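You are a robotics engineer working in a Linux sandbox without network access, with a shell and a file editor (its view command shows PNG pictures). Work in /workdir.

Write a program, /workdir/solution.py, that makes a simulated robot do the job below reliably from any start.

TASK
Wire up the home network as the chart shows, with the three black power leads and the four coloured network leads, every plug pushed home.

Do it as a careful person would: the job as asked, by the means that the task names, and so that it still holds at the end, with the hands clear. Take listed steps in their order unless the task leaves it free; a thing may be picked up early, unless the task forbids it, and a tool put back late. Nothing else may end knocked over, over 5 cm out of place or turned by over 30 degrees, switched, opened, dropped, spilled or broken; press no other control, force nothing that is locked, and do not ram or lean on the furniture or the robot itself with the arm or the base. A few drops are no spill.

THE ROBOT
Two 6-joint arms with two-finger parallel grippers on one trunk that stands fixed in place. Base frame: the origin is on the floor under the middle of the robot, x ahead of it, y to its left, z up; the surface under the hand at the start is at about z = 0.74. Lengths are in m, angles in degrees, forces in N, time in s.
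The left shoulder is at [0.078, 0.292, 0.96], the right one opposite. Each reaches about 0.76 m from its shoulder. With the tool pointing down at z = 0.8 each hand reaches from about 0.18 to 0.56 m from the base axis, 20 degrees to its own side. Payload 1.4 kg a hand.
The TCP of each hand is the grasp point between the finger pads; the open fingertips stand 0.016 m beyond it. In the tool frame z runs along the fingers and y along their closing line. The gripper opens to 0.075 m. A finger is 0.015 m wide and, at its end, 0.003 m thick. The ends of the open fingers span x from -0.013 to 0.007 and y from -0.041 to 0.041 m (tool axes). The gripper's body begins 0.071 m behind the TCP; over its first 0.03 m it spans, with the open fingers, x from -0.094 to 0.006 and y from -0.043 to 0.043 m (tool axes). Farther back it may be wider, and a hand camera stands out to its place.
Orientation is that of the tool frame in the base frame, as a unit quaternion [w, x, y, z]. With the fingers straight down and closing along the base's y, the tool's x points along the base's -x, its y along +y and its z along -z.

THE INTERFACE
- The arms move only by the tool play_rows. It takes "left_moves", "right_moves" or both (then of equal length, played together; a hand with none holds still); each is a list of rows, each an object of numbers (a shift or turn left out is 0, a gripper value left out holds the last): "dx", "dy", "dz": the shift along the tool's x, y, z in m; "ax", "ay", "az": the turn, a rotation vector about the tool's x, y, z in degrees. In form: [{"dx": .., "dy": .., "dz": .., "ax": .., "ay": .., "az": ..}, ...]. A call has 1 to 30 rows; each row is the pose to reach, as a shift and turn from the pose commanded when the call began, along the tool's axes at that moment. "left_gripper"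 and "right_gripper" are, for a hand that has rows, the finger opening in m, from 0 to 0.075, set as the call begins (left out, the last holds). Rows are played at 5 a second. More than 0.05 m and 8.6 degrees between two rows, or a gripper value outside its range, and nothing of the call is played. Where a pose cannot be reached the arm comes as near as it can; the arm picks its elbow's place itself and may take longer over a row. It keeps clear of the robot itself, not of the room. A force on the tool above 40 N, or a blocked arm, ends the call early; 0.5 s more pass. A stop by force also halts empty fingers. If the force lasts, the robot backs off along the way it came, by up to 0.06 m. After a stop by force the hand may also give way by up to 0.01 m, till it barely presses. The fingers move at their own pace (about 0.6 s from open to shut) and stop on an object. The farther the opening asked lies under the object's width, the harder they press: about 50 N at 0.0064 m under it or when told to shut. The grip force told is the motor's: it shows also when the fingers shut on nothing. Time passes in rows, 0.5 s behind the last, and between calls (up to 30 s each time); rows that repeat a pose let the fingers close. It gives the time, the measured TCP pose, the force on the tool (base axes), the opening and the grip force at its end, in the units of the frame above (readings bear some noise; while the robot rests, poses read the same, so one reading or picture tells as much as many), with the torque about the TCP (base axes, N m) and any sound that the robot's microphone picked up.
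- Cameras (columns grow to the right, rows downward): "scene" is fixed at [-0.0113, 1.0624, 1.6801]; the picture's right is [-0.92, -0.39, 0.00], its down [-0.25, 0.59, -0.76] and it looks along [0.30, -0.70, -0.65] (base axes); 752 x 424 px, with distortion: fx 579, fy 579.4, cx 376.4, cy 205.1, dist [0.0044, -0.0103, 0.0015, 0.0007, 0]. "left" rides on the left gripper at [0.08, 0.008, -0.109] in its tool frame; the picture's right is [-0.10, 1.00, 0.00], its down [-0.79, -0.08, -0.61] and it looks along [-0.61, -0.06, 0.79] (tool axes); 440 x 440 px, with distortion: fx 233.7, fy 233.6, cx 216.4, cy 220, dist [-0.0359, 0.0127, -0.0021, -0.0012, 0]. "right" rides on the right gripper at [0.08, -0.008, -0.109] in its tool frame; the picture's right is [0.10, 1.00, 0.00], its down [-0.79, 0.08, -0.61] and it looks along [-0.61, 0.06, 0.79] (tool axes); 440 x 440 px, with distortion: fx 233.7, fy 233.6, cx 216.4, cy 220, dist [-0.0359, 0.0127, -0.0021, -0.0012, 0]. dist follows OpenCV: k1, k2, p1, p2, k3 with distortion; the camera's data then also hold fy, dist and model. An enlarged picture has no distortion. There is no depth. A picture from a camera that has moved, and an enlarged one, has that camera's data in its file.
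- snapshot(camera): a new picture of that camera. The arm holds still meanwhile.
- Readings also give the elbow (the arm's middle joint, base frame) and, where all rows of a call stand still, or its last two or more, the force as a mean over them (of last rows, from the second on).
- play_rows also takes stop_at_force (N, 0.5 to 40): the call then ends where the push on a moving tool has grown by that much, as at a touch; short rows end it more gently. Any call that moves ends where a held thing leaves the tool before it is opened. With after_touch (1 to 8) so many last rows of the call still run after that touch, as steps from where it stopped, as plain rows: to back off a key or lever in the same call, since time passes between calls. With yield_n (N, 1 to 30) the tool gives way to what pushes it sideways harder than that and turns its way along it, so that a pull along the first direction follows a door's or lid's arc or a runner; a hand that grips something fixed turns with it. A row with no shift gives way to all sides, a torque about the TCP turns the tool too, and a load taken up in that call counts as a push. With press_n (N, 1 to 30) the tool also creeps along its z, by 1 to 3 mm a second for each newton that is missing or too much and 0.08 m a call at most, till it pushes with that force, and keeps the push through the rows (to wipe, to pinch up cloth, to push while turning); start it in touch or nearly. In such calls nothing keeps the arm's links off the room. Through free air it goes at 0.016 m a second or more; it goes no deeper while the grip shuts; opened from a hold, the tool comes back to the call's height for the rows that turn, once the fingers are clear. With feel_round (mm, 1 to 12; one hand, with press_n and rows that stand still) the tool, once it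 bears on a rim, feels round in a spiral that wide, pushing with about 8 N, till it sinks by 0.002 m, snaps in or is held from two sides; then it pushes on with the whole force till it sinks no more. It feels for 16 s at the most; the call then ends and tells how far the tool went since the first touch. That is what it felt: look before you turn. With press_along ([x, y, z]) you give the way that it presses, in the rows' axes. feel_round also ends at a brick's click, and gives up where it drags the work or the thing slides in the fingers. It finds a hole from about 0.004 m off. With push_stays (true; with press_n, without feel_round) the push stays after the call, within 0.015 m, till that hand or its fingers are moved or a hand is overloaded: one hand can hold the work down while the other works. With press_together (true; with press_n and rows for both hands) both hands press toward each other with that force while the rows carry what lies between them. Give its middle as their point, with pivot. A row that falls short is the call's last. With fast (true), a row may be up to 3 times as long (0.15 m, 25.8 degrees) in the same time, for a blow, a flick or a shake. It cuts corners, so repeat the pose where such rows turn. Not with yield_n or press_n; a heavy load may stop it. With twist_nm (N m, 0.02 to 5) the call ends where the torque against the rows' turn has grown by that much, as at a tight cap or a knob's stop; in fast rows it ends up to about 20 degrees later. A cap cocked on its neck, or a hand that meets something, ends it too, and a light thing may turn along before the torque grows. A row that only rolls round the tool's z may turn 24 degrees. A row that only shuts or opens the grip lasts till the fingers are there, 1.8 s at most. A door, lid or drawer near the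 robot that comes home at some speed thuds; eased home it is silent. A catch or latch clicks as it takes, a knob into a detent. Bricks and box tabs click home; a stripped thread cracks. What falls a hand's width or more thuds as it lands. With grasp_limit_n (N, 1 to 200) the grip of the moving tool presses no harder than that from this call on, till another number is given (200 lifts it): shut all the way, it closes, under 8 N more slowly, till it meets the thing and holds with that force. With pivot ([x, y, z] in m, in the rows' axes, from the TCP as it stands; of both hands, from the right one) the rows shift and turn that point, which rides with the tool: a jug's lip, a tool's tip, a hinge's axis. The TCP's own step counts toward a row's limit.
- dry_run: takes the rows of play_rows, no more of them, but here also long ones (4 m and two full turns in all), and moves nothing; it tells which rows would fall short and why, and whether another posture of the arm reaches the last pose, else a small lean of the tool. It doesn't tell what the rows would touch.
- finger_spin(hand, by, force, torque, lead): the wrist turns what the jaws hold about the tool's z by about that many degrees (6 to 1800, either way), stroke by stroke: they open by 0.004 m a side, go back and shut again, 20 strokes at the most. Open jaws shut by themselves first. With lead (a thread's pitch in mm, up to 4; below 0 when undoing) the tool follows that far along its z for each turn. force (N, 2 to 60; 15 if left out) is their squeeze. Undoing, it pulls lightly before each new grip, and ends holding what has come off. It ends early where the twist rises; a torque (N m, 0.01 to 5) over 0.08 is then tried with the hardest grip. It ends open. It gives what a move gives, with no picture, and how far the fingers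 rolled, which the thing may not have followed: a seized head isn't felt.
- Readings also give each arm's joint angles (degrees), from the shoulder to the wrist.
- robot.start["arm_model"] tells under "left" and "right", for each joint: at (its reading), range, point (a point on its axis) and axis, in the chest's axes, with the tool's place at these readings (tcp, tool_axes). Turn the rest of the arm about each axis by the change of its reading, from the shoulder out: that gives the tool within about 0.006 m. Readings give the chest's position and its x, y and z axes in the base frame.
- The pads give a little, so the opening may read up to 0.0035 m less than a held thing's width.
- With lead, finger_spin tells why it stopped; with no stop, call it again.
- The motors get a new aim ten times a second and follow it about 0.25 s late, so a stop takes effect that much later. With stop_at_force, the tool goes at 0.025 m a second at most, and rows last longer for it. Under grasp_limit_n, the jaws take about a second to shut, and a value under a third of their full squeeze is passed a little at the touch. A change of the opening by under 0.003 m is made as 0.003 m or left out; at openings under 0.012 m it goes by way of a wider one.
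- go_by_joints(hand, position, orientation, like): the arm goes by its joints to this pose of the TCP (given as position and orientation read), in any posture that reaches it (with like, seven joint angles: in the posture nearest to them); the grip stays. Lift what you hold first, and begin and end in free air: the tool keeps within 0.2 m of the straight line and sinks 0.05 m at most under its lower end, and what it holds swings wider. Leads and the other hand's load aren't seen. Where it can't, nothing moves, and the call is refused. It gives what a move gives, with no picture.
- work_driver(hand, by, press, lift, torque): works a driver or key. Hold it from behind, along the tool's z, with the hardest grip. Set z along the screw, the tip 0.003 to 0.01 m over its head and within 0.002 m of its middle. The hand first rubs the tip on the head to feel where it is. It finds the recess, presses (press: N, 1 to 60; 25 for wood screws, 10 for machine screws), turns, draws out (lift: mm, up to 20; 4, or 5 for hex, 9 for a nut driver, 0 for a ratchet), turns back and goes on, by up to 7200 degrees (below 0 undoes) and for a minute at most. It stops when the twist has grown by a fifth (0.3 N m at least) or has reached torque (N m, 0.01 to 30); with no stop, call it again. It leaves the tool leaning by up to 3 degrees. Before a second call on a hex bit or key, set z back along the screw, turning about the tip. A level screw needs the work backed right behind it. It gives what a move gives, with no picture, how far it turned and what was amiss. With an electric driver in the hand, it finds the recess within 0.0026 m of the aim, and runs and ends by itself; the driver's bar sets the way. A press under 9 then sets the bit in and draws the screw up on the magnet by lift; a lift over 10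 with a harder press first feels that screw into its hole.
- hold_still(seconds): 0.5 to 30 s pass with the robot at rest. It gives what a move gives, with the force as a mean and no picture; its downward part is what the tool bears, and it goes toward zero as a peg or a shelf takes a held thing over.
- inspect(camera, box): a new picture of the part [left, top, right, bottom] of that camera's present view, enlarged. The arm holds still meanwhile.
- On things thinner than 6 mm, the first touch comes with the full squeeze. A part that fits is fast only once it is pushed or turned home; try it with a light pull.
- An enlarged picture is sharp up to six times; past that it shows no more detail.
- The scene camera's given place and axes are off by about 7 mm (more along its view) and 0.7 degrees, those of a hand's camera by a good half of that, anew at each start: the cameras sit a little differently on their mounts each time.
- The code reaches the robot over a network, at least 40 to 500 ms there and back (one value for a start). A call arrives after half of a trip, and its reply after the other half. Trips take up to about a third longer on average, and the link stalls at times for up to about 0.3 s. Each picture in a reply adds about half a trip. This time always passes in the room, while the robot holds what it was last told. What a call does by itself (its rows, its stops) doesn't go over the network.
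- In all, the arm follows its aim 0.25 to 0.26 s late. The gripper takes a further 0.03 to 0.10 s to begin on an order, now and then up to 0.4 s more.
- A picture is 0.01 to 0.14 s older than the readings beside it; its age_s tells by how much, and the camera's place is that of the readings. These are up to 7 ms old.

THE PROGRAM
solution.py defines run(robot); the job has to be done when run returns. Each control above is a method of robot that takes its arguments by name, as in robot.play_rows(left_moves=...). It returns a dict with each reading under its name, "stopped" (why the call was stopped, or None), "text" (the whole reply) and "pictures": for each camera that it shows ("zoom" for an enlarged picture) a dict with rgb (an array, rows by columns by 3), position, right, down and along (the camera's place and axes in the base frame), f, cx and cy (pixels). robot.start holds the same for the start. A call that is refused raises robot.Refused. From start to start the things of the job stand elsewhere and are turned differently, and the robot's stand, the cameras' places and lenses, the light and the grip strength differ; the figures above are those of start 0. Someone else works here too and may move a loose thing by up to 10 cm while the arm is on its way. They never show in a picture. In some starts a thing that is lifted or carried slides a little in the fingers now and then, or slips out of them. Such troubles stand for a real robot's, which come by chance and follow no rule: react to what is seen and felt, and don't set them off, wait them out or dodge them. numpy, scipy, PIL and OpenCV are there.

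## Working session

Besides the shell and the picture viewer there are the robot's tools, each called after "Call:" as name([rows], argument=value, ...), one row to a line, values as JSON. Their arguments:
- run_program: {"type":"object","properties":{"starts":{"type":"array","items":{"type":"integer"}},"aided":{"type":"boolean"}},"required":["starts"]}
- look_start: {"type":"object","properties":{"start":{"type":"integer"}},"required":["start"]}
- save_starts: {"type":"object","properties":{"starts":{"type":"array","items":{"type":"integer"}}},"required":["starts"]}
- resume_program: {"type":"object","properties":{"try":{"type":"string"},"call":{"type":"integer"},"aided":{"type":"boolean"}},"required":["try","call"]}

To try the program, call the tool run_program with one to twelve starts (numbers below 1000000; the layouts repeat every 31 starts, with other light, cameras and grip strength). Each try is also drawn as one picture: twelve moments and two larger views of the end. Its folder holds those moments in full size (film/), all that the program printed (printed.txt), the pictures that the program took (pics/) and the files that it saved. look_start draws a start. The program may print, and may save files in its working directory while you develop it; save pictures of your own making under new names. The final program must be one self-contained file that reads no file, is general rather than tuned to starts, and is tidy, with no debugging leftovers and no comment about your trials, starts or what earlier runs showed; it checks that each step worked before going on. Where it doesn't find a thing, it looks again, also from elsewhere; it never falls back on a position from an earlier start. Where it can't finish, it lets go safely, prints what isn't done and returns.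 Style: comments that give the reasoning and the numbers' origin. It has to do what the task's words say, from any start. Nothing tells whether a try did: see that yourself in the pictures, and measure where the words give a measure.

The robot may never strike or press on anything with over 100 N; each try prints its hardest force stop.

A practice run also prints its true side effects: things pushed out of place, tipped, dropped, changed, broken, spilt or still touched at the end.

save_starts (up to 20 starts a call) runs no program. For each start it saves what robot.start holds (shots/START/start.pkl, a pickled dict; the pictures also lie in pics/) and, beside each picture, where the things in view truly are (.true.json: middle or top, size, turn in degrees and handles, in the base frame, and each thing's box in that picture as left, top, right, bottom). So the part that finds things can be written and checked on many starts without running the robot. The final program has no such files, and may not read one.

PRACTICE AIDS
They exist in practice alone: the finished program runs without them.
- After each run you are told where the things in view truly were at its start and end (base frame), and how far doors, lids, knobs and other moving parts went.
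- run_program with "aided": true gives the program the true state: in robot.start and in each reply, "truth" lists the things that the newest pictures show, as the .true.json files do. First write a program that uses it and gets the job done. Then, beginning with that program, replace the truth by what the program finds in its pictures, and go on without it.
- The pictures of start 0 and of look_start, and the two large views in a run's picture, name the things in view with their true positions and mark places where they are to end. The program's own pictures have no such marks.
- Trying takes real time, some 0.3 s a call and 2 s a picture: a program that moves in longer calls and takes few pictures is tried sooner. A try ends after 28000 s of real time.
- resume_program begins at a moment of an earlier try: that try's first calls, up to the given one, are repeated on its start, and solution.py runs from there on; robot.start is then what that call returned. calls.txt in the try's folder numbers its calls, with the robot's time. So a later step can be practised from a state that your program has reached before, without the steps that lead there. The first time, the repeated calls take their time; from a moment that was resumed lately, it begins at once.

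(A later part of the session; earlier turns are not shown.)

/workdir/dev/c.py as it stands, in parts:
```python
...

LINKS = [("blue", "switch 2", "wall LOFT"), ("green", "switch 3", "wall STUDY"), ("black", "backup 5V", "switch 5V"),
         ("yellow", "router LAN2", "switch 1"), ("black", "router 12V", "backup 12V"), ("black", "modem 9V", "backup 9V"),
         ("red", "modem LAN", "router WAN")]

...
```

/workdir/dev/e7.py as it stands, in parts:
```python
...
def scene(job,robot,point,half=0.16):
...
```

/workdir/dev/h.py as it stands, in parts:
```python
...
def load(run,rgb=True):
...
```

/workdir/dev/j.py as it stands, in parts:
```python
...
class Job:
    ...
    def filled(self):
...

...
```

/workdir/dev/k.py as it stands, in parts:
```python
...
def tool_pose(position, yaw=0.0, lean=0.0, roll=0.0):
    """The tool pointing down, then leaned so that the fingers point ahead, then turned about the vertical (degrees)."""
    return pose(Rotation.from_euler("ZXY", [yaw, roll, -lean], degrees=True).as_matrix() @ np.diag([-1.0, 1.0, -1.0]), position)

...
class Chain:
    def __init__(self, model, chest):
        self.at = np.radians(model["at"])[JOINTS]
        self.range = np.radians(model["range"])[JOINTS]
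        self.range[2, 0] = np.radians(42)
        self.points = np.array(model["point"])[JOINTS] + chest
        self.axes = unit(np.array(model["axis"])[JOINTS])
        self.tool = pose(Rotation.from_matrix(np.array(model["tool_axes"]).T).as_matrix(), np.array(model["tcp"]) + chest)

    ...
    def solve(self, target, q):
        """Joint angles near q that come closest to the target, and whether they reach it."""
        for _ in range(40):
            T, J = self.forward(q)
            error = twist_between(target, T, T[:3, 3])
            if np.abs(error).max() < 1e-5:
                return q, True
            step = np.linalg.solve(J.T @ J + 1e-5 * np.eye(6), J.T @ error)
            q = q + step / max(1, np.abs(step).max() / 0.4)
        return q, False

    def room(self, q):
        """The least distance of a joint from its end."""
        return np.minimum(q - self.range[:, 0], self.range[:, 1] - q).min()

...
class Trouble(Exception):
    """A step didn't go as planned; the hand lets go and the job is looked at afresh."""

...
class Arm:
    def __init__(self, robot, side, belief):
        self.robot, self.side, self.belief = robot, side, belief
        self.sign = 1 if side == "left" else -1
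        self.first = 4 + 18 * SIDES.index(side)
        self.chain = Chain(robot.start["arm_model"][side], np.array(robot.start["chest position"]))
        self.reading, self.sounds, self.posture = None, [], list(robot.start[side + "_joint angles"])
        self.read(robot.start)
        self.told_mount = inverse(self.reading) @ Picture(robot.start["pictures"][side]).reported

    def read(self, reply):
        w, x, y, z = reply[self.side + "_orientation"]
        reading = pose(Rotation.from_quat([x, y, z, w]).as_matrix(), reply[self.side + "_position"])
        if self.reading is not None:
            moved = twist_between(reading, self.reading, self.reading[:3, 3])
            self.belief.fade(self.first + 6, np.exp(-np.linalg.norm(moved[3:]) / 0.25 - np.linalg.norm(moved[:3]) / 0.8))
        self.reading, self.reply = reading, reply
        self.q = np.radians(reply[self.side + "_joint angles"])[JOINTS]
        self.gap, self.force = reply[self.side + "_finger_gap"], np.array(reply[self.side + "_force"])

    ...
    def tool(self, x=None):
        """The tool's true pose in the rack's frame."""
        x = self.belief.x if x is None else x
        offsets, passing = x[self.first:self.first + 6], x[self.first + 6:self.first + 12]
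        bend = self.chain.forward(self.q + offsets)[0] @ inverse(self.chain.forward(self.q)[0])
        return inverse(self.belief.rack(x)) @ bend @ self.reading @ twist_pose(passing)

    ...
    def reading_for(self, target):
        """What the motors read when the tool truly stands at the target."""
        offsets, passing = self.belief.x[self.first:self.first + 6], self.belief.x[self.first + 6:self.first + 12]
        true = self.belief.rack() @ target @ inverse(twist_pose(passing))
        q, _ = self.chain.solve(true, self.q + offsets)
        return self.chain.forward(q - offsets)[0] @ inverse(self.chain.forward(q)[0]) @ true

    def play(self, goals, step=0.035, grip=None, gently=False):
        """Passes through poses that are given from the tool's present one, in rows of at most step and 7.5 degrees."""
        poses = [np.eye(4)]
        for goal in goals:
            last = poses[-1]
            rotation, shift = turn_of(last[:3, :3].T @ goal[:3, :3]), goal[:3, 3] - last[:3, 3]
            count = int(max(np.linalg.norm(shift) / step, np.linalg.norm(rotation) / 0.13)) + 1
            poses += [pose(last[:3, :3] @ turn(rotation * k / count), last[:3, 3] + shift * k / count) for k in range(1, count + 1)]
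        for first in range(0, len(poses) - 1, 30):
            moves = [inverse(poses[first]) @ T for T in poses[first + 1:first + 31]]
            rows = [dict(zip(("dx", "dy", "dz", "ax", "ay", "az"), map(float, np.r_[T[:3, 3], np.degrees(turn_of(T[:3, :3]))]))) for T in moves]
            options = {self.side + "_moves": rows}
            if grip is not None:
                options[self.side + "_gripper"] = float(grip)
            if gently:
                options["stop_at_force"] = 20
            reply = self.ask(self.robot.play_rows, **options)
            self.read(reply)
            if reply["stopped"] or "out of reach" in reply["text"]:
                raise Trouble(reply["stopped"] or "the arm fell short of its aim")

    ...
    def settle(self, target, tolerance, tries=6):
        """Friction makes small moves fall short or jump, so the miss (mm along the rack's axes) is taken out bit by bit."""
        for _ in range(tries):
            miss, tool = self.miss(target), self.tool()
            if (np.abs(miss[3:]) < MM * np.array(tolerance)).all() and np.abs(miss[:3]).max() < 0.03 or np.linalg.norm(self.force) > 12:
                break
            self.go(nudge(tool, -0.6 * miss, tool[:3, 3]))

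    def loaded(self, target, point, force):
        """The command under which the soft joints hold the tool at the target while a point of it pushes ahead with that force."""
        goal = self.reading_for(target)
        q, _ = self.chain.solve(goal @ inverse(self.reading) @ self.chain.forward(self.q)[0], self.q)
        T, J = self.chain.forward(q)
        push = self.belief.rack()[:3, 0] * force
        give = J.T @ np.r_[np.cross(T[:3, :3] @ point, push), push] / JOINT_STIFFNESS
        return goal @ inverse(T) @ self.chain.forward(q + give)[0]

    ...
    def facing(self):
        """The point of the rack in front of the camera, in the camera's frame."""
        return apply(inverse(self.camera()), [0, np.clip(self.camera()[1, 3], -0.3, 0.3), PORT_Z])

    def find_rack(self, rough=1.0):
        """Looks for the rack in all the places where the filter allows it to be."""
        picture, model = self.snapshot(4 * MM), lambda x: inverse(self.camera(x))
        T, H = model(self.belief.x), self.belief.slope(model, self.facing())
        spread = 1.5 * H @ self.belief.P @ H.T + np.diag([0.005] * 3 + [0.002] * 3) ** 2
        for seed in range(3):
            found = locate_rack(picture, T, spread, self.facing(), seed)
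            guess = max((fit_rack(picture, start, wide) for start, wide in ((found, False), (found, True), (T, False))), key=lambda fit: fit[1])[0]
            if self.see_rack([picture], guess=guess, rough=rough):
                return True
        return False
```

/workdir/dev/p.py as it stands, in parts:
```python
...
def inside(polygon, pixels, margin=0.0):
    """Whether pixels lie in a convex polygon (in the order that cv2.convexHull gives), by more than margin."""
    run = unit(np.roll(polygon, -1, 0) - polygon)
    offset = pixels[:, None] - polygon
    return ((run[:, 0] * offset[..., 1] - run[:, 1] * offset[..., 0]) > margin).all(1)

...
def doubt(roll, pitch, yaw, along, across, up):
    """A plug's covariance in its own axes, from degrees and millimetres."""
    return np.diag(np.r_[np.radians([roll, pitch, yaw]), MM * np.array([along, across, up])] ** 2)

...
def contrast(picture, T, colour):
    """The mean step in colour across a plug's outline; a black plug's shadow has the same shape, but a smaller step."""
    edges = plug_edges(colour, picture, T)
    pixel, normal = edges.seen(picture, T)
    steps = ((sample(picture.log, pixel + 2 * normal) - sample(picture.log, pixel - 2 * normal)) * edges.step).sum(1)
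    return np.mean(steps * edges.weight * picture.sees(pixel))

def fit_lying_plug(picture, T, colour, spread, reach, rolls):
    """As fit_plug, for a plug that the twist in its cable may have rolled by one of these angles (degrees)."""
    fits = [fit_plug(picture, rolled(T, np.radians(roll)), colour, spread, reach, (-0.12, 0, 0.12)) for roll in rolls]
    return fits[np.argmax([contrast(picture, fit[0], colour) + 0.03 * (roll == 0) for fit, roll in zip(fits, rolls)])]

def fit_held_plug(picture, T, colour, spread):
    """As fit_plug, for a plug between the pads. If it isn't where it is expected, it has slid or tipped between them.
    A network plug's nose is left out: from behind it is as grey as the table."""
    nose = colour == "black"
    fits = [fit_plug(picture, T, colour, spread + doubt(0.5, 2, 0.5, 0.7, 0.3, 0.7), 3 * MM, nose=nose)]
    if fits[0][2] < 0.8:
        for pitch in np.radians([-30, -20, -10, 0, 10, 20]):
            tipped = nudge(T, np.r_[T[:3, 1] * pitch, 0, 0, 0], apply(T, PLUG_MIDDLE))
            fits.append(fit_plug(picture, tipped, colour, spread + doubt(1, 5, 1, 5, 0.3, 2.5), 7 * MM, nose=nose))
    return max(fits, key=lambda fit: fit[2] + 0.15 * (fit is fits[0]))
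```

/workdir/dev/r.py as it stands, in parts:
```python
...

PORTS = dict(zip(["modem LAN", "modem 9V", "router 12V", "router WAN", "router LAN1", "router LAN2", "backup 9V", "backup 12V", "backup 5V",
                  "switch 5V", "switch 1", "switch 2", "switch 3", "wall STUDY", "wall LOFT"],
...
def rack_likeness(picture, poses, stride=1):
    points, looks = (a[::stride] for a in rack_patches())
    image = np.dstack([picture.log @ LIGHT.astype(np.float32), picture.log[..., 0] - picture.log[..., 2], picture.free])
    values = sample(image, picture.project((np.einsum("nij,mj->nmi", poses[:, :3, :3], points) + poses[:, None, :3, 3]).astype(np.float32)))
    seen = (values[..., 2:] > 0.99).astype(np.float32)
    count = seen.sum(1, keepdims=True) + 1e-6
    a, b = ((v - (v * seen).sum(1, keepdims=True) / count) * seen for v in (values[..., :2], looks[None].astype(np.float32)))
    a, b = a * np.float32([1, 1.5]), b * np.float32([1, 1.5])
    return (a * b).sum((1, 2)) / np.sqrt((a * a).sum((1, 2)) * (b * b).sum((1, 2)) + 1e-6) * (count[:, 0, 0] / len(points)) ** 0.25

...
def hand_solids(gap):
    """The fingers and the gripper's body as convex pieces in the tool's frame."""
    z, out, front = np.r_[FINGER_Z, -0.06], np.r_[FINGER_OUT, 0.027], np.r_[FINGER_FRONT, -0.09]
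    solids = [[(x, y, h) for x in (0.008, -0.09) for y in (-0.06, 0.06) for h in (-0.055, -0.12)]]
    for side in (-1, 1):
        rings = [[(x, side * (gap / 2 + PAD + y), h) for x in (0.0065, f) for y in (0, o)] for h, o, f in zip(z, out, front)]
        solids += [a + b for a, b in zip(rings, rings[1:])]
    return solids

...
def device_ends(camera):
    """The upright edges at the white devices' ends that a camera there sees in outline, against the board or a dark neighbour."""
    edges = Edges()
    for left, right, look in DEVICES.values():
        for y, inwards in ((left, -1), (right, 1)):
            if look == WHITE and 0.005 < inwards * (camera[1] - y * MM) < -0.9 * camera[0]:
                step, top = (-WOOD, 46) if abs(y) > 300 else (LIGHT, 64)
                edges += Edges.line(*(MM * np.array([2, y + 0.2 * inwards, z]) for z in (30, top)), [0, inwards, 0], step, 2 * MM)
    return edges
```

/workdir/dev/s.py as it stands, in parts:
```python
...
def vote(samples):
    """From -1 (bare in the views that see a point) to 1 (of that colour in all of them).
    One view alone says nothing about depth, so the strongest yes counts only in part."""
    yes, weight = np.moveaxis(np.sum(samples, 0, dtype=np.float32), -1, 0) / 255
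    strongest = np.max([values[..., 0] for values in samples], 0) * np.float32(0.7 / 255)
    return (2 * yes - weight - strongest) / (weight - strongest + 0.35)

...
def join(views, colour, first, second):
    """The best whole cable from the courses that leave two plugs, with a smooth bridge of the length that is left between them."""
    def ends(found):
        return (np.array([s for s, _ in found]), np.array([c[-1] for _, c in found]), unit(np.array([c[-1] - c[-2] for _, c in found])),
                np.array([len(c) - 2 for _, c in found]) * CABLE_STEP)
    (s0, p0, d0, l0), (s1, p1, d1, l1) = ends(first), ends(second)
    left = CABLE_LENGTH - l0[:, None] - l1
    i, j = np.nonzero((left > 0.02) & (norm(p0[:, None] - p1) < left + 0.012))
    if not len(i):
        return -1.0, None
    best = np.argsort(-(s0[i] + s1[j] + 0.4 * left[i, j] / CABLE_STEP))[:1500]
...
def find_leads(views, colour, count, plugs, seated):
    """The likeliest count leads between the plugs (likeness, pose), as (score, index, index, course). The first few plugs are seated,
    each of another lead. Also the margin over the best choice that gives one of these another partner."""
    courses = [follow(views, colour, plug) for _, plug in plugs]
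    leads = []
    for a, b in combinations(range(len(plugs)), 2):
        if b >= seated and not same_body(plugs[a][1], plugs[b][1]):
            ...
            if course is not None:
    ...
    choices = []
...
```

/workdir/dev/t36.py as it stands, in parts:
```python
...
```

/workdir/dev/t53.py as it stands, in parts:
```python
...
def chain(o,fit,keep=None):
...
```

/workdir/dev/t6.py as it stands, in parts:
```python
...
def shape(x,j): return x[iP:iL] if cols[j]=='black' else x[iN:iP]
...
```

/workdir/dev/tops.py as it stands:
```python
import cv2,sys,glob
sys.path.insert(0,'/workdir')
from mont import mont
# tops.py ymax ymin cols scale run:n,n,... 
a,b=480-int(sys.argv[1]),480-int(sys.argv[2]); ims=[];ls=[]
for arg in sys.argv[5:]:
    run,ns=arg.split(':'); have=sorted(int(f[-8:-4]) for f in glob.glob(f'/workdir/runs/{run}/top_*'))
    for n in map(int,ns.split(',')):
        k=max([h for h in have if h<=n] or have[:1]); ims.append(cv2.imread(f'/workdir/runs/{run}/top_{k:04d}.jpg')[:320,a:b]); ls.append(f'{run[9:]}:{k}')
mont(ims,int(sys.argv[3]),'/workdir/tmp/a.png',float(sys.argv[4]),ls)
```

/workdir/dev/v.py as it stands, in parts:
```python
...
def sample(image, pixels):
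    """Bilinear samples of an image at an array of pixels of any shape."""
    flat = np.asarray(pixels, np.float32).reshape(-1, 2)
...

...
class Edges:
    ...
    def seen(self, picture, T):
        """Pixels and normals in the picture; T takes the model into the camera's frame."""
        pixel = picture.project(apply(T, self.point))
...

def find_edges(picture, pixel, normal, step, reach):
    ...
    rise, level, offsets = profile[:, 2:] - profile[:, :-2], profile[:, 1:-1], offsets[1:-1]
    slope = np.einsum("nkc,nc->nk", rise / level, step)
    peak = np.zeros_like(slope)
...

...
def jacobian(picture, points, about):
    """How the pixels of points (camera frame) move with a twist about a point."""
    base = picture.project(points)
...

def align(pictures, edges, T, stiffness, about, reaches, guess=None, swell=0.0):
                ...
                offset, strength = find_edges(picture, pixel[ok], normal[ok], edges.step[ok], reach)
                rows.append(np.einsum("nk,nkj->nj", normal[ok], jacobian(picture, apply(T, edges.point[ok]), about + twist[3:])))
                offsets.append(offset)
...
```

```bash
cd /workdir/dev; sed -i 's/r.get(.heard.) or ..)/r.get("heard") or "",(r["stopped"] or "")[:40],r[side+"_finger_gap"])/' t36.py; grep -A30 "^#558 PLAN" ../runs/037_start65/notes.txt | head -14 | cut -c1-160; python t36.py 037_start65 0 586 603 right; grep -A30 "^#220 PLAN" ../runs/037_start75/notes.txt | head -10| cut -c1-160; python t36.py 037_start75 0 243 263 right
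```

```text
#558 PLAN green wall STUDY right 0.0 (-132,-357,7|-71,1) other (0,-212,45|0,-0)
#561   plug [-132.8 -358.3    6.2][-70.1  -0.1   0.9] hand [ -0.    1.9 -89.1][ 0.5 -0.7  1.4] 0.96
#564   plug [-133.6 -358.4    7.2][-70.3  -0.4   1.1] hand [ -3.6  -0.4 -33.9][ 0.7 -0.9  0.9] 0.92
#564 grasp 0.0 0.028 0.0 0.0
#573 shut 0.013 [1.  0.3 0. ] [0.7 0.3 1.2]
#576   plug [-114.7 -272.4   72. ][ -0.5 -10.1   1.2] hand [1.  0.2 2.7][-0.2 20.8  1. ] 0.94
#589   seen share 0.74
#589   tip [-0.2 -0.9]
#599 TROUBLE stopped in row 1 (right hand): the arm was blocked (hand on something outside); the comman
#629   plug [ -43.6 -274.6    6. ][-15.7  -1.7   3.9] hand [ 14.   -8.2 -73.6][-17.9  22.7  10.9] 0.84
#629   latch 12 13 0.95
#629 PLAN green wall STUDY right 0.0 (-44,-274,6|-15,-1) other (0,-212,45|0,-0)
#632   plug [ -43.8 -274.4    7.1][-15.3  -1.7  12.6] hand [  0.2  -8.5 -85.6][ 0.3 -0.5  5.9] 0.94
#635   plug [ -43.7 -274.4    7.4][-15.2  -1.6  12.8] hand [ -1.4  -3.2 -37.7][ 0.4 -0.3  6.2] 0.96
586 3 [-17.2   2.3   1. ] [-0.5 -3.3  0.1] [ 525.4 -244.6  800.1] [-1.1, 0.5, 2.5] [174.9  11.4 178.1]   0.013
587 3 [-18.6   2.3   1.5] [-0.4 -3.3  0.1] [ 528.1 -245.   801.1] [-6.5, 0.2, 0.6] [174.7  10.9 177.9]   0.013
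588 snapshot ['640_right.png']
589 inspect ['641_zoom.png']
590 3 [-16.5   2.2   1.1] [-0.5 -3.3  0.1] [ 531.5 -245.   801.6] [-7.3, 1.1, -2.7] [174.8  11.4 177.8]   0.013
591 3 [-16.5   2.2   1.2] [-0.5 -3.3  0.1] [ 534.  -244.8  802.3] [-16.7, 0.9, -5.2] [174.7  11.  177.8]   0.013
592 3 [-16.6   2.1   1.3] [-0.4 -3.3  0.1] [ 535.2 -245.   802.5] [-18.3, 0.4, -5.2] [174.6  11.1 177.5]   0.013
593 3 [-15.7   2.1   1. ] [-0.4 -3.3  0.1] [ 536.8 -244.6  802.9] [-23.1, 0.2, -6.1] [174.6  11.1 177.5]   0.013
594 3 [-15.8   2.3   1.1] [-0.5 -3.3  0.1] [ 537.8 -244.3  803. ] [-26.9, -1.1, -6.1] [174.6  11.1 177.5]   0.013
595 3 [-15.8   2.2   1.2] [-0.4 -3.3  0.2] [ 530.7 -244.5  802. ] [-0.6, 0.6, -4.6] [174.7   9.5 177.7]  stopped in row 1 (right hand): the arm w 0.013
596 14 [61.   0.9 10.9] [  3.8 -23.8  11.6] [ 479.  -237.8  781.4] [-1.1, -0.5, 0.5] [161.1  34.3 176.1]   0.0127
597 3 [19.3 -3.  17.5] [0.4 1.4 0. ] [ 475.9 -237.2  756.9] [-1.8, -0.4, 5.1] [160.8  33.6 176.2]   0.0127
598 3 [0. 0. 0.] [0. 0. 0.] [ 474.3 -237.9  755. ] [-0.9, -0.4, 1.1] [160.7  33.3 176.2]   0.0239
599 4 [-48.6   4.6 -75. ] [-0.  0. -0.] [ 471.5 -237.   842.9] [1.8, 0.3, -1.4] [160.8  33.1 176.2]   0.0239
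600 13 [  38.1 -235.3 -208.4] [ -1.6  34.4 -10.4] [ 262.4 -426.2  984.3] [0.2, 0.3, -1.1] [172.4  -0.7 178.2]   0.0239
601 8 [-64.8  26.5  36.4] [-0.4 -4.5 -2.4] [ 329.3 -406.8  948.7] [-1.7, 0.0, -0.8] [175.6   3.5 178.1]   0.0747
602 snapshot ['654_right.png']

#220 PLAN blue switch 2 right 0.0 (-108,-179,6|4,1) other (-105,-234,6|4,1)
#223   plug [-107.4 -178.9    6.1][ 4.  -0.3 -0. ] hand [  1.1  -3.  -86.2][ 0.6 -0.2 -0.6] 0.98
#226   plug [-107.2 -179.     6.2][ 4.  -0.4  0.1] hand [  0.5  -1.9 -36. ][-0.1 -0.3  0. ] 0.97
#226 grasp 0.0 0.028 0.0 0.0
#234 shut 0.0127 [-0.   0.7 -0. ] [ 0.5 -0.7  1.3]
#237   plug [-115.3 -175.    72.1][ -0.6 -15.8  -0.1] hand [1.5 0.1 1.3][-0.1 14.9  0.5] 0.96
#259 TROUBLE stopped in row 3 (right hand): the arm was blocked (hand on something outside); the comman
#289   plug [-129.9 -173.6    6. ][16.4 -0.4 -0.2] hand [ 17.6   2.2 -76.9][17.2 24.1 -7.7] 0.95
#289   latch 3 0 0.95
#289 PLAN blue switch 2 right 0.0 (-130,-174,6|16,-0) other (-95,-254,6|2,-0)
243 inspect ['278_zoom.png']
244 2 [-1.2  0.   0.5] [ 0.2  0.3 -0. ] [ 464.4 -145.9  801.5] [-3.3, -0.7, 0.9] [-176.7   20.9 -179.7]   0.0127
245 2 [-0.8 -0.2 -0.2] [ 0.1 -0.1  0.1] [ 465.8 -145.2  802.4] [-3.1, -1.2, -0.6] [-176.7   21.  -179.7]   0.0127
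246 2 [ 0.2 -0.6  0. ] [ 0.1 -0.   0.1] [ 465.7 -146.2  802.4] [0.7, 0.0, 0.4] [-176.7   21.  -179.7]   0.0127
247 3 [-7.3 -0.4  2.9] [ 0.2 -0.1  0.1] [ 473.3 -146.6  802. ] [-4.0, -0.5, -0.3] [-176.9   21.1 -179.5]   0.0127
248 3 [-16.7   1.1   1.8] [-0.1 -3.1  0.4] [ 476.4 -146.7  801.9] [-7.4, -0.5, -0.5] [-177.1   21.3 -179.6]   0.0127
249 3 [-18.    0.9   2.5] [-0.1 -3.1  0.5] [ 478.8 -146.9  802.7] [-10.1, -0.1, -0.5] [-176.8   20.8 -179.3]   0.0127
250 3 [-16.    1.1   1.8] [-0.1 -3.1  0.5] [ 482.1 -147.   803. ] [-11.9, -0.5, -1.3] [-176.8   21.  -179.2]   0.0127
251 3 [-16.    1.    1.9] [-0.1 -3.1  0.6] [ 484.  -147.3  803.5] [-14.5, 0.2, -1.6] [-177.    21.  -179.3]   0.0127
252 3 [-16.    0.9   2.1] [-0.1 -3.1  0.6] [ 485.7 -147.4  803.8] [-18.3, -0.3, -3.5] [-177.    21.  -179.3]   0.0127
253 3 [-15.2   0.9   1.6] [-0.  -3.1  0.6] [ 487.1 -147.7  804.4] [-18.7, 0.1, -5.4] [-177.    20.9 -179.6]   0.0127
254 3 [-15.1   1.2   1.7] [-0.1 -3.1  0.7] [ 489.8 -147.6  805. ] [-19.5, 1.2, -3.2] [-177.1   21.2 -179.5]   0.0127
255 3 [-15.3   0.9   1.8] [-0.  -3.1  0.6] [ 483.8 -146.7  803.1] [0.5, 1.2, -4.6] [-177.1   19.5  179.9]  stopped in row 3 (right hand): the arm w 0.0127
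256 17 [140.7   2.7 -31.9] [  1.  -16.2  -0.2] [ 347.2 -151.3  784.9] [0.1, 0.2, 1.5] [-176.4   37.6 -178.4]   0.0127
257 3 [19.6  1.6 15. ] [-0.4  1.9  0.1] [ 342.6 -152.3  761.4] [-1.5, 0.2, 6.1] [-176.4   36.1 -178.5]   0.0127
258 3 [0. 0. 0.] [0. 0. 0.] [ 343.3 -152.4  762.2] [0.2, 0.1, -0.1] [-176.4   36.2 -178.4]   0.0238
259 4 [-51.1  -2.2 -70.7] [-0. -0.  0.] [ 340.5 -154.1  845.9] [-0.6, 0.2, -1.8] [-176.4   35.9 -178.5]   0.0238
260 13 [ -12.2 -274.7 -150.9] [-1.4 34.6 -0.7] [ 275.5 -427.4  979.9] [-2.0, 1.0, -1.5] [-176.6    1.3  179.7]   0.0238
261 8 [-6.4 12.9 32.4] [ 0.6 -4.9  0.2] [ 281.5 -414.2  948.6] [1.6, -1.4, 1.5] [-176.5    5.6 -179.3]   0.075
262 snapshot ['299_right.png']
```

```bash
cd /workdir/dev; grep -A8 "^#313 PLAN" ../runs/037_start62/notes.txt | cut -c1-160; python - <<'EOF'
from h import load
L=load('/workdir/runs/037_start62',False)
for n in range(324,331):
    r=L[n][2]; print(n,L[n][0],r.get('right_position'),r.get('right_joint angles'),[l for l in r['text'].split('\n') if 'reach' in l or 'short' in l])
EOF
grep -A8 "^#876 PLAN" ../runs/037_start73/notes.txt | cut -c1-160; python t36.py 037_start73 0 886 898 left; rm -f ../tmp/a.png; python tops.py 260 -60 3 1.5 037_start72:198,234,270
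```

```text
#313 PLAN green switch 3 right 0.0 (-118,-348,6|16,0) other (-97,-401,6|16,0)
#316   plug [-117.4 -347.7    6.4][16.3 -0.5  1.2] hand [  1.8  -0.7 -88.3][-0.1 -0.4  0.4] 0.97
#319   plug [-117.6 -347.3    7.2][16.2 -0.6  0.7] hand [ -0.8  -0.3 -36.1][-0.5 -0.3  0.6] 0.96
#319 grasp 0.0 0.028 0.0 0.0
#327 shut 0.013 [ 0.3 -0.1  0.5] [-1.6  0.3  1. ]
#330 TROUBLE the arm fell short of its aim
#360   plug [-120.5 -340.3    6.4][21.2  0.4 -0.7] hand [ 12.8   1.5 -75. ][ 22.7  23.9 -10.4] 0.94
#360   latch 3 -1 0.94
#360 PLAN green switch 3 right 0.5 (-120,-340,6|21,0) other (-95,-400,6|15,-1)
324 play_rows [0.3159, -0.2748, 0.7482] [2.4, 15.2, 0.0, 158.7, -23.5, 81.4, -13.5] []
325 play_rows [0.3157, -0.2751, 0.7472] [2.3, 15.4, 0.0, 158.7, -23.9, 81.3, -13.5] []
326 play_rows [0.3164, -0.275, 0.7473] [2.1, 15.4, 0.0, 158.6, -23.8, 81.2, -13.5] []
327 play_rows [0.3164, -0.275, 0.7473] [2.1, 15.4, 0.0, 158.6, -23.8, 81.2, -13.5] []
328 play_rows [0.3095, -0.2746, 0.7854] [2.3, 1.2, 0.0, 158.9, -10.6, 81.2, -13.5] ["right hand out of reach, approached as far as the arm can: row 2 (row 2: the arm would meet the robot's body; short by 0.014 m and 0.0 degrees)"]
329 play_rows [0.3096, -0.275, 0.7855] [2.2, 1.2, 0.0, 158.9, -10.6, 81.1, -13.5] []
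330 play_rows [0.3097, -0.2753, 0.7901] [2.1, -0.1, 0.0, 158.5, -8.8, 81.1, -13.5] ["right hand out of reach, approached as far as the arm can: row 1 (row 1: the arm would meet the robot's body; short by 0.026 m and 0.0 degrees)"]
#876 PLAN red router WAN left 0.0 (-64,339,6|-5,-0) other (-62,396,6|-7,-0)
#879   plug [-63.3 338.8   5.7][-5.5 -0.8 -0.5] hand [  1.5  -0.3 -89.2][-0.5 -0.2 -0.5] 0.97
#882   plug [-63.1 338.7   5.8][-5.4 -0.7 -0.4] hand [ -0.9   0.5 -36.9][ 0.1 -0.4 -0.2] 0.97
#882 grasp 0.0 0.028 0.0 0.0
#889 shut 0.0126 [ 0.3 -0.   0.3] [0.1 0.2 0.8]
#892   plug [-118.2  173.1   76.6][-1.4  2.1  0.3] hand [-1.7  0.1  6.1][-1.1 33.   0.6] 0.89
#896 TROUBLE stopped in row 3 (left hand): the force on the tool changed by as much as was asked; the c
#926   plug [-90.6 284.8   9.4][16.  12.1 -0.5] hand [ 13.8   7.1 -70.5][20.1 36.4 -8.5] 0.94
#926   latch 0 -1 0.94
886 2 [ 0.7 -0.3  0.7] [ 0.   0.2 -0. ] [416.7 320.1 760.5] [-0.3, -0.4, 0.4] [ 178.8   36.2 -177. ]   0.0279
887 2 [ 0.4 -0.   0.2] [ 0.   0.1 -0.1] [416.5 320.  760. ] [0.1, 0.5, 0.8] [ 178.8   36.2 -177. ]   0.0279
888 3 [0. 0. 0.] [0. 0. 0.] [416.6 320.  760.1] [-0.5, -0.4, 0.7] [ 178.9   36.2 -177. ]   0.0126
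889 3 [0. 0. 0.] [0. 0. 0.] [416.6 320.  760.1] [0.1, 0.2, 0.8] [ 178.9   36.2 -177. ]   0.0126
890 4 [-35.5  -3.9 -66.4] [ 0. -0.  0.] [407.  320.4 832.9] [0.6, -0.4, -2.7] [ 179.    36.  -177.1]   0.0126
891 7 [  30.4 -174.5   -9.2] [-2.7 31.2 -6. ] [367.8 148.1 831.3] [-3.1, 1.8, -0.8] [-176.5    5.  -178.1]   0.0128
892 inspect ['955_zoom.png']
893 14 [-15.8 109.   41.9] [  1.6 -31.3   0.3] [379.5 255.5 788.8] [-1.5, -0.8, 2.1] [-174.3   35.9 -175.9]   0.0128
894 3 [14.4  2.5 22.4] [ 0.3 -0.4  0.7] [385.1 255.7 766.6] [-6.0, 0.4, 11.6] [-175.    37.1 -175.5]  stopped in row 3 (left hand): the force  0.0128
895 3 [0. 0. 0.] [0. 0. 0.] [385.3 255.3 766.2] [0.9, -0.4, 0.9] [-174.9   37.1 -175.3]   0.0239
896 4 [-50.7  -5.5 -68.2] [ 0. -0.  0.] [384.  255.4 851.3] [0.3, -0.1, -1.9] [-174.9   37.  -175.3]   0.0239
897 13 [  -3.5  171.3 -174.9] [-3.9 35.  -1.1] [274.9 429.7 980.7] [-1.2, -0.9, -1.5] [-175.3    2.3 -179.4]   0.0239
[-28.1, 2.4, 0.0, 101.6, 74.1, 88.5, -23.4]
```

View /workdir/tmp/a.png

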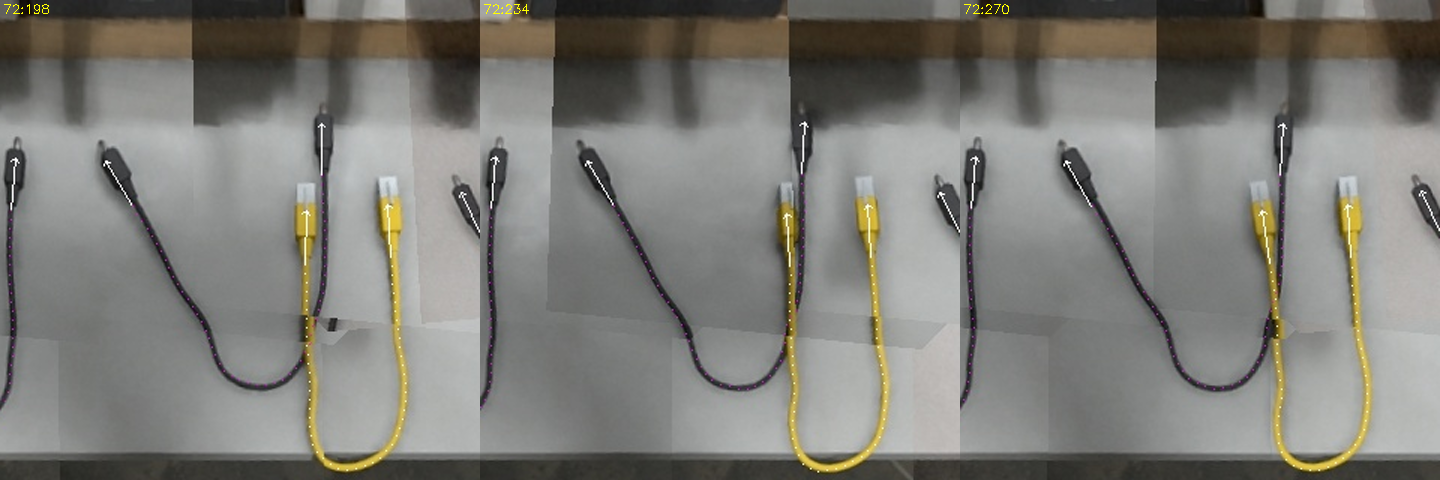

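```bash
cd /workdir; ls runs/00[1-6]_*/pics | head -60 | tr '\n' ' '; ls tmp | grep -i chart; ls shots | head -40 | tr '\n' ' '; which black autopep8 pyflakes flake8 ruff; python -c "import pyflakes" 
```

```text
0 1 10 11 12 13 14 15 16 17 18 19 2 20 21 22 23 24 25 26 27 28 29 3 30 4 5 6 7 8 9 ls: cannot access 'runs/00[1-6]_*/pics': No such file or directory
which: no black in (/usr/local/sbin:/usr/local/bin:/usr/sbin:/usr/bin:/sbin:/bin)
which: no autopep8 in (/usr/local/sbin:/usr/local/bin:/usr/sbin:/usr/bin:/sbin:/bin)
which: no pyflakes in (/usr/local/sbin:/usr/local/bin:/usr/sbin:/usr/bin:/sbin:/bin)
which: no flake8 in (/usr/local/sbin:/usr/local/bin:/usr/sbin:/usr/bin:/sbin:/bin)
which: no ruff in (/usr/local/sbin:/usr/local/bin:/usr/sbin:/usr/bin:/sbin:/bin)
Traceback (most recent call last):
  File "<string>", line 1, in <module>
    import pyflakes
ModuleNotFoundError: No module named 'pyflakes'
```

```bash
cd /workdir; ls runs | tr '\n' ' ' | cut -c1-600; ls tmp | tr '\n' ' ' | cut -c1-900; rm -f tmp/a.png; python - <<'EOF'
import cv2,numpy as np
ims=[cv2.imread(f'runs/037_start{s}/film/00_0s.png') for s in (73,62)]
print(ims[0].shape)
p=cv2.imread('runs/037_start73/pics/000_scene.png'); print(p.shape)
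cv2.imwrite('tmp/a.png',cv2.resize(ims[0][40:300,330:680],None,fx=3,fy=3,interpolation=cv2.INTER_CUBIC))
EOF
```

```text
002_start1 004_start5 005_start5 006_start5 006_start7 007_start5 008_start5 009_start5 010_start5 011_start5 012_start5 013_start5 014_start5 015_start1 015_start12 015_start18 015_start23 015_start26 015_start29 015_start6 015_start9 016_start1 017_start1 017_start12 017_start23 017_start26 017_start29 017_start5 018_start0 018_start10 018_start11 018_start13 018_start14 018_start2 018_start3 018_start4 018_start6 018_start7 018_start8 018_start9 020_start15 020_start16 020_start17 020_start18 020_start19 020_start20 020_start21 020_start22 020_start24 020_start9 021_start9 022_start9 023_st
a.png b.png ba.pkl black.pkl c.png cal.pkl held.pkl looks.pkl mon.txt o1 o2 rf.pkl state.pkl x325.png x347.png x369.png x387.png x6.pkl 
(400, 640, 3)
(424, 752, 3)
```

View /workdir/tmp/a.png

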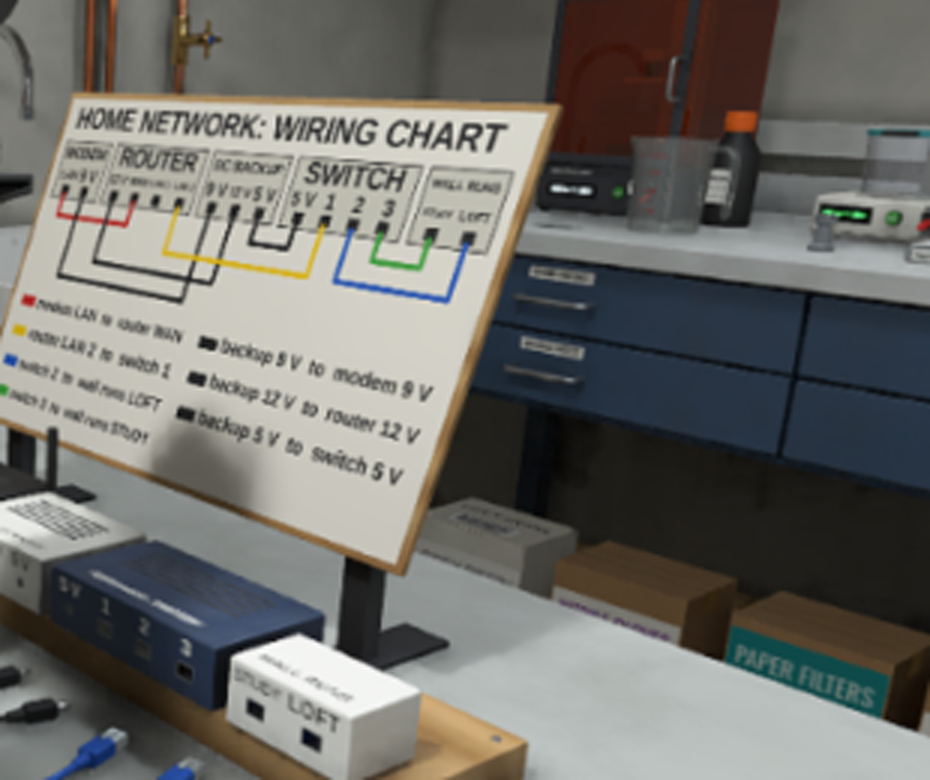

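```bash
mkdir -p /workdir/src; cd /workdir/src; cat > 1.py <<'EOF'
"""Wires up the home network as the chart shows: seven leads, fourteen plugs.

The arms' readings are off by millimetres and degrees, while a port's mouth forgives about 1.5 mm. So all work is done in the frame
of the rack (the board with the five devices), which the hand cameras keep sighting; a Kalman filter learns each arm's errors from it.

The work is a loop: survey the table, trace every lead from plug to plug, do one thing, look again. The one thing is to turn over a
lead that lies latch down, to lay a loose plug where it can be grasped, or to push a plug in till it is heard to snap home.
At the end each port is looked at closely.

The rack's frame: x into the devices, from the plane of their fronts; y to the left, from the board's middle; z up from the table.
Lengths are in m and angles in radians unless said otherwise. A pose is a 4 x 4 matrix, a twist is a rotation vector and a shift.
The sizes of the rack, the plugs and the fingers are measured from enlarged pictures of the hand cameras.
"""
from collections import Counter
from itertools import combinations, islice, product

import cv2
import numpy as np
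from scipy.spatial.transform import Rotation

MM = 0.001

# The chart's seven links; it leaves their order free. A finished lead hangs in an arc over the table and traps what lies under it,
# so they are made in one sweep from right to left, with the loose leads kept ahead of the arcs.
LINKS = [("blue", "switch 2", "wall LOFT"),
         ("green", "switch 3", "wall STUDY"),
         ("black", "backup 5V", "switch 5V"),
         ("yellow", "router LAN2", "switch 1"),
         ("black", "router 12V", "backup 12V"),
         ("black", "modem 9V", "backup 9V"),
         ("red", "modem LAN", "router WAN")]


class Trouble(Exception):
    """A step didn't go as planned; the hand lets go and the job is looked at afresh."""


# ---------------------------------------------------------------------------------------------------------------------------------
# Geometry

def pose(rotation=np.eye(3), position=(0, 0, 0)):
    T = np.eye(4)
    T[:3, :3], T[:3, 3] = rotation, position
    return T


def inverse(T):
    return pose(T[:3, :3].T, -T[:3, :3].T @ T[:3, 3])


def apply(T, points):
    return np.asarray(points, float) @ T[:3, :3].T + T[:3, 3]


def shifted(T, x=0.0, y=0.0, z=0.0):
    return pose(position=(x, y, z)) @ T


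def turn(vector):
    return cv2.Rodrigues(np.asarray(vector, float))[0]


def turn_of(rotation):
    return Rotation.from_matrix(rotation).as_rotvec()


def twist_pose(twist):
    return pose(turn(twist[:3]), twist[3:])


def nudge(T, twist, about):
    """T after a twist whose turn is about a given point."""
    R = turn(twist[:3])
    return pose(R, about - R @ about + twist[3:]) @ T


def twist_between(T, start, about):
    """The twist that nudges start into T."""
    change = T @ inverse(start)
    return np.r_[turn_of(change[:3, :3]), apply(change, about) - about]


def norm(v):
    return np.linalg.norm(v, axis=-1)


def unit(v):
    return v / (np.linalg.norm(v, axis=-1, keepdims=True) + 1e-12)


def ramp(value, low, high):
    """0 at low, 1 at high, and level beyond them."""
    return np.clip((value - low) / (high - low), 0, 1)


def box_corners(x0, x1, y0, y1, z0, z1):
    return np.array(list(product((x0, x1), (y0, y1), (z0, z1))), float)


def tool_pose(position, yaw=0.0, lean=0.0):
    """The tool pointing down, then leaned so that the fingers point ahead, then turned about the vertical (degrees)."""
    return pose(Rotation.from_euler("ZY", [yaw, -lean], degrees=True).as_matrix() @ np.diag([-1.0, 1.0, -1.0]), position)


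# ---------------------------------------------------------------------------------------------------------------------------------
# Pictures, and the fitting of a model's edges to them

# Steps in log colour, which don't depend on how bright the light is: towards lighter, and towards the board's brown.
LIGHT = np.ones(3) / 3
WOOD = np.array([0.8, 0, -0.8])


def sample(image, pixels):
    """Bilinear samples of an image at an array of pixels of any shape."""
    flat = np.asarray(pixels, np.float32).reshape(-1, 2)
    count = len(flat)
    flat = np.resize(flat, (-(-count // 1024), 1024, 2))  # cv2.remap takes fewer than 32768 rows and columns
    values = cv2.remap(image, flat, None, cv2.INTER_LINEAR, borderMode=cv2.BORDER_REPLICATE)
    return values.reshape(-1, *image.shape[2:])[:count].reshape(*np.shape(pixels)[:-1], *image.shape[2:])


class Picture:
    """A picture with its lens. free is 0 where the hand or a held plug hides the scene."""

    def __init__(self, data):
        self.rgb = np.asarray(data["rgb"])
        self.focal = np.array([data["f"], data.get("fy", data["f"])], float)
        self.centre = np.array([data["cx"], data["cy"]], float)
        self.dist = np.array(data.get("dist", np.zeros(5)), float)
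        axes = np.array([data["right"], data["down"], data["along"]], float).T
        self.reported = pose(Rotation.from_matrix(axes).as_matrix(), data["position"])
        # The blur and the added 12 grey levels keep the grain of dark parts from swelling in the logarithm.
        self.smooth = cv2.GaussianBlur(self.rgb.astype(np.float32) + 12, (0, 0), 0.7)
        self.log = np.log(self.smooth)
        self.free = np.ones(self.rgb.shape[:2], np.float32)
        self.free[:2] = self.free[-2:] = self.free[:, :2] = self.free[:, -2:] = 0

    def project(self, points):
        """The pixels of points in the camera's frame, by OpenCV's lens model."""
        depth = np.maximum(points[..., 2], 0.01)
        x, y = points[..., 0] / depth, points[..., 1] / depth
        k1, k2, p1, p2, _ = self.dist
        r2 = np.minimum(x * x + y * y, 4)
        radial = 1 + k1 * r2 + k2 * r2 * r2
        return np.stack([x * radial + 2 * p1 * x * y + p2 * (r2 + 2 * x * x),
                         y * radial + 2 * p2 * x * y + p1 * (r2 + 2 * y * y)], -1) * self.focal + self.centre

    def sees(self, pixels):
        return sample(self.free, pixels) > 0.99

    def hide(self, solids, margin):
        """Leaves out what convex solids (corners in the camera's frame) cover, with a margin at the fingers' distance of 0.14."""
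        hidden = np.zeros(self.free.shape, np.uint8)
        for corners in solids:
            cv2.fillConvexPoly(hidden, cv2.convexHull(np.round(np.clip(self.project(corners), -3000, 3000)).astype(np.int32)), 1)
        size = 2 * int(margin * self.focal[0] / 0.14) + 1
        self.free[cv2.dilate(hidden, cv2.getStructuringElement(cv2.MORPH_ELLIPSE, (size, size))) > 0] = 0


class Edges:
    """Short bits of outline: a point, the edge's direction, the way across it, the step in log colour that way, and a weight."""

    def __init__(self, table=np.zeros((0, 13))):
        self.table, self.weight = table, table[:, 12]
        self.point, self.along, self.across, self.step = np.split(table[:, :12], 4, axis=1)

    def __add__(self, other):
        return Edges(np.vstack([self.table, other.table]))

    @staticmethod
    def of(point, along, across, step, weight=1.0):
        table = np.zeros((len(point), 13))
        table[:, :3], table[:, 3:6], table[:, 6:9], table[:, 9:12], table[:, 12] = point, along, across, step, weight
        return Edges(table)

    @staticmethod
    def line(a, b, across, step, spacing, weight=1.0):
        a, b = np.array(a, float), np.array(b, float)
        count = max(1, round(norm(b - a) / spacing))
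        return Edges.of(a + np.outer((np.arange(count) + 0.5) / count, b - a), unit(b - a), across, step, weight)

    def seen(self, picture, T):
        """Pixels and normals in the picture; T takes the model into the camera's frame."""
        pixel = picture.project(apply(T, self.point))
        along = unit(picture.project(apply(T, self.point + 1e-4 * self.along)) - pixel)
        normal = along[:, ::-1] * [1, -1]
        side = ((picture.project(apply(T, self.point + 1e-4 * self.across)) - pixel) * normal).sum(1)
        return pixel, normal * np.where(side < 0, -1, 1)[:, None]


def find_edges(picture, pixel, normal, step, reach):
    """For each edge, the offset along its normal of the best colour step within reach (pixels), and that step's strength."""
    offsets = np.arange(-np.ceil(reach) - 2.5, np.ceil(reach) + 2.6, 0.5)
    along = normal[:, ::-1] * [1, -1]
    grid = pixel[:, None, None] + offsets[:, None, None] * normal[:, None, None] + np.arange(-1, 2)[:, None] * along[:, None, None]
    profile = sample(picture.smooth, grid).mean(2)
    rise, level, offsets = profile[:, 2:] - profile[:, :-2], profile[:, 1:-1], offsets[1:-1]
    slope = np.einsum("nkc,nc->nk", rise / level, step)
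    peak = np.zeros_like(slope)
    peak[:, 3:-3] = (slope * (slope >= np.roll(slope, 1, 1)) * (slope > np.roll(slope, -1, 1)) * (slope > 0))[:, 3:-3]
    rows = np.arange(len(slope))
    best = np.clip(np.argmax(peak * np.exp(-0.5 * (offsets / reach) ** 2), 1), 3, len(offsets) - 4)
    strength = peak[rows, best]
    # A relative step peaks on the dark side of a blurred edge, so the place is taken from the plain step, by a parabola.
    plain = np.einsum("nkc,nc->nk", rise, step / level[rows, best])
    best = best - 2 + np.argmax(plain[rows[:, None], best[:, None] + np.arange(-2, 3)], 1)
    before, top, after = (plain[rows, best + k] for k in (-1, 0, 1))
    return offsets[best] + np.clip(0.25 * (after - before) / np.maximum(2 * top - before - after, 1e-6), -0.5, 0.5), strength


def search(picture, edges, poses, reach, faint=0.04):
    """The best of the poses, each also tried shifted over the picture by up to reach pixels: that pose, the shift, and which edges
    are in view. An edge scores by how well the picture's gradient points its way; gradients under faint count little."""
    kind = np.unique(np.round(np.abs(unit(edges.step)), 1), axis=0, return_inverse=True)[1]
    signs, maps = np.sign(edges.step[:, 0] + 1e-9), {}

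    def response(k, sector):
        if (k, sector) not in maps:
            first, angle = np.flatnonzero(kind == k)[0], sector * np.pi / 8
            dy, dx = np.gradient(picture.log @ (edges.step[first] * signs[first]).astype(np.float32))
            across, along = dx * np.cos(angle) + dy * np.sin(angle), dx * np.sin(angle) - dy * np.cos(angle)
            value = across / (np.hypot(across, 1.5 * along) + faint) * picture.free
            maps[k, sector] = np.pad(cv2.GaussianBlur(value.astype(np.float32), (0, 0), 0.8), 2 * reach)
        return maps[k, sector]

    found, size = [], 2 * reach + 1
    for T in poses:
        pixel, normal = edges.seen(picture, T)
        sector = (np.round(np.arctan2(normal[:, 1], normal[:, 0]) * 8 / np.pi).astype(int) + 8 * (signs < 0)) % 16
        score, corner = np.zeros((size, size), np.float32), np.round(pixel).astype(int) + reach
        in_view = (corner >= 0).all(1) & (corner < np.add(picture.free.shape[::-1], 2 * reach)).all(1)
        for i in np.flatnonzero(in_view):
            x, y = corner[i]
            score += edges.weight[i] * response(kind[i], sector[i])[y:y + size, x:x + size]
        _, top, _, where = cv2.minMaxLoc(score)
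        found.append((top, T, np.array(where) - reach, in_view))
    return max(found, key=lambda result: result[0])[1:]


def jacobian(picture, points, about):
    """How the pixels of points (camera frame) move with a twist about a point."""
    base = picture.project(points)
    moves = [np.cross(axis, points - about) for axis in np.eye(3)] + list(np.eye(3))
    return np.stack([(picture.project(points + 1e-5 * move) - base) / 1e-5 for move in moves], -1)


def first_guess(picture, edges, poses, reach, stiffness, about, faint=0.04):
    """The best pose of search, moved so that it shows where search found it. stiffness is the 6 x 6 prior on that twist."""
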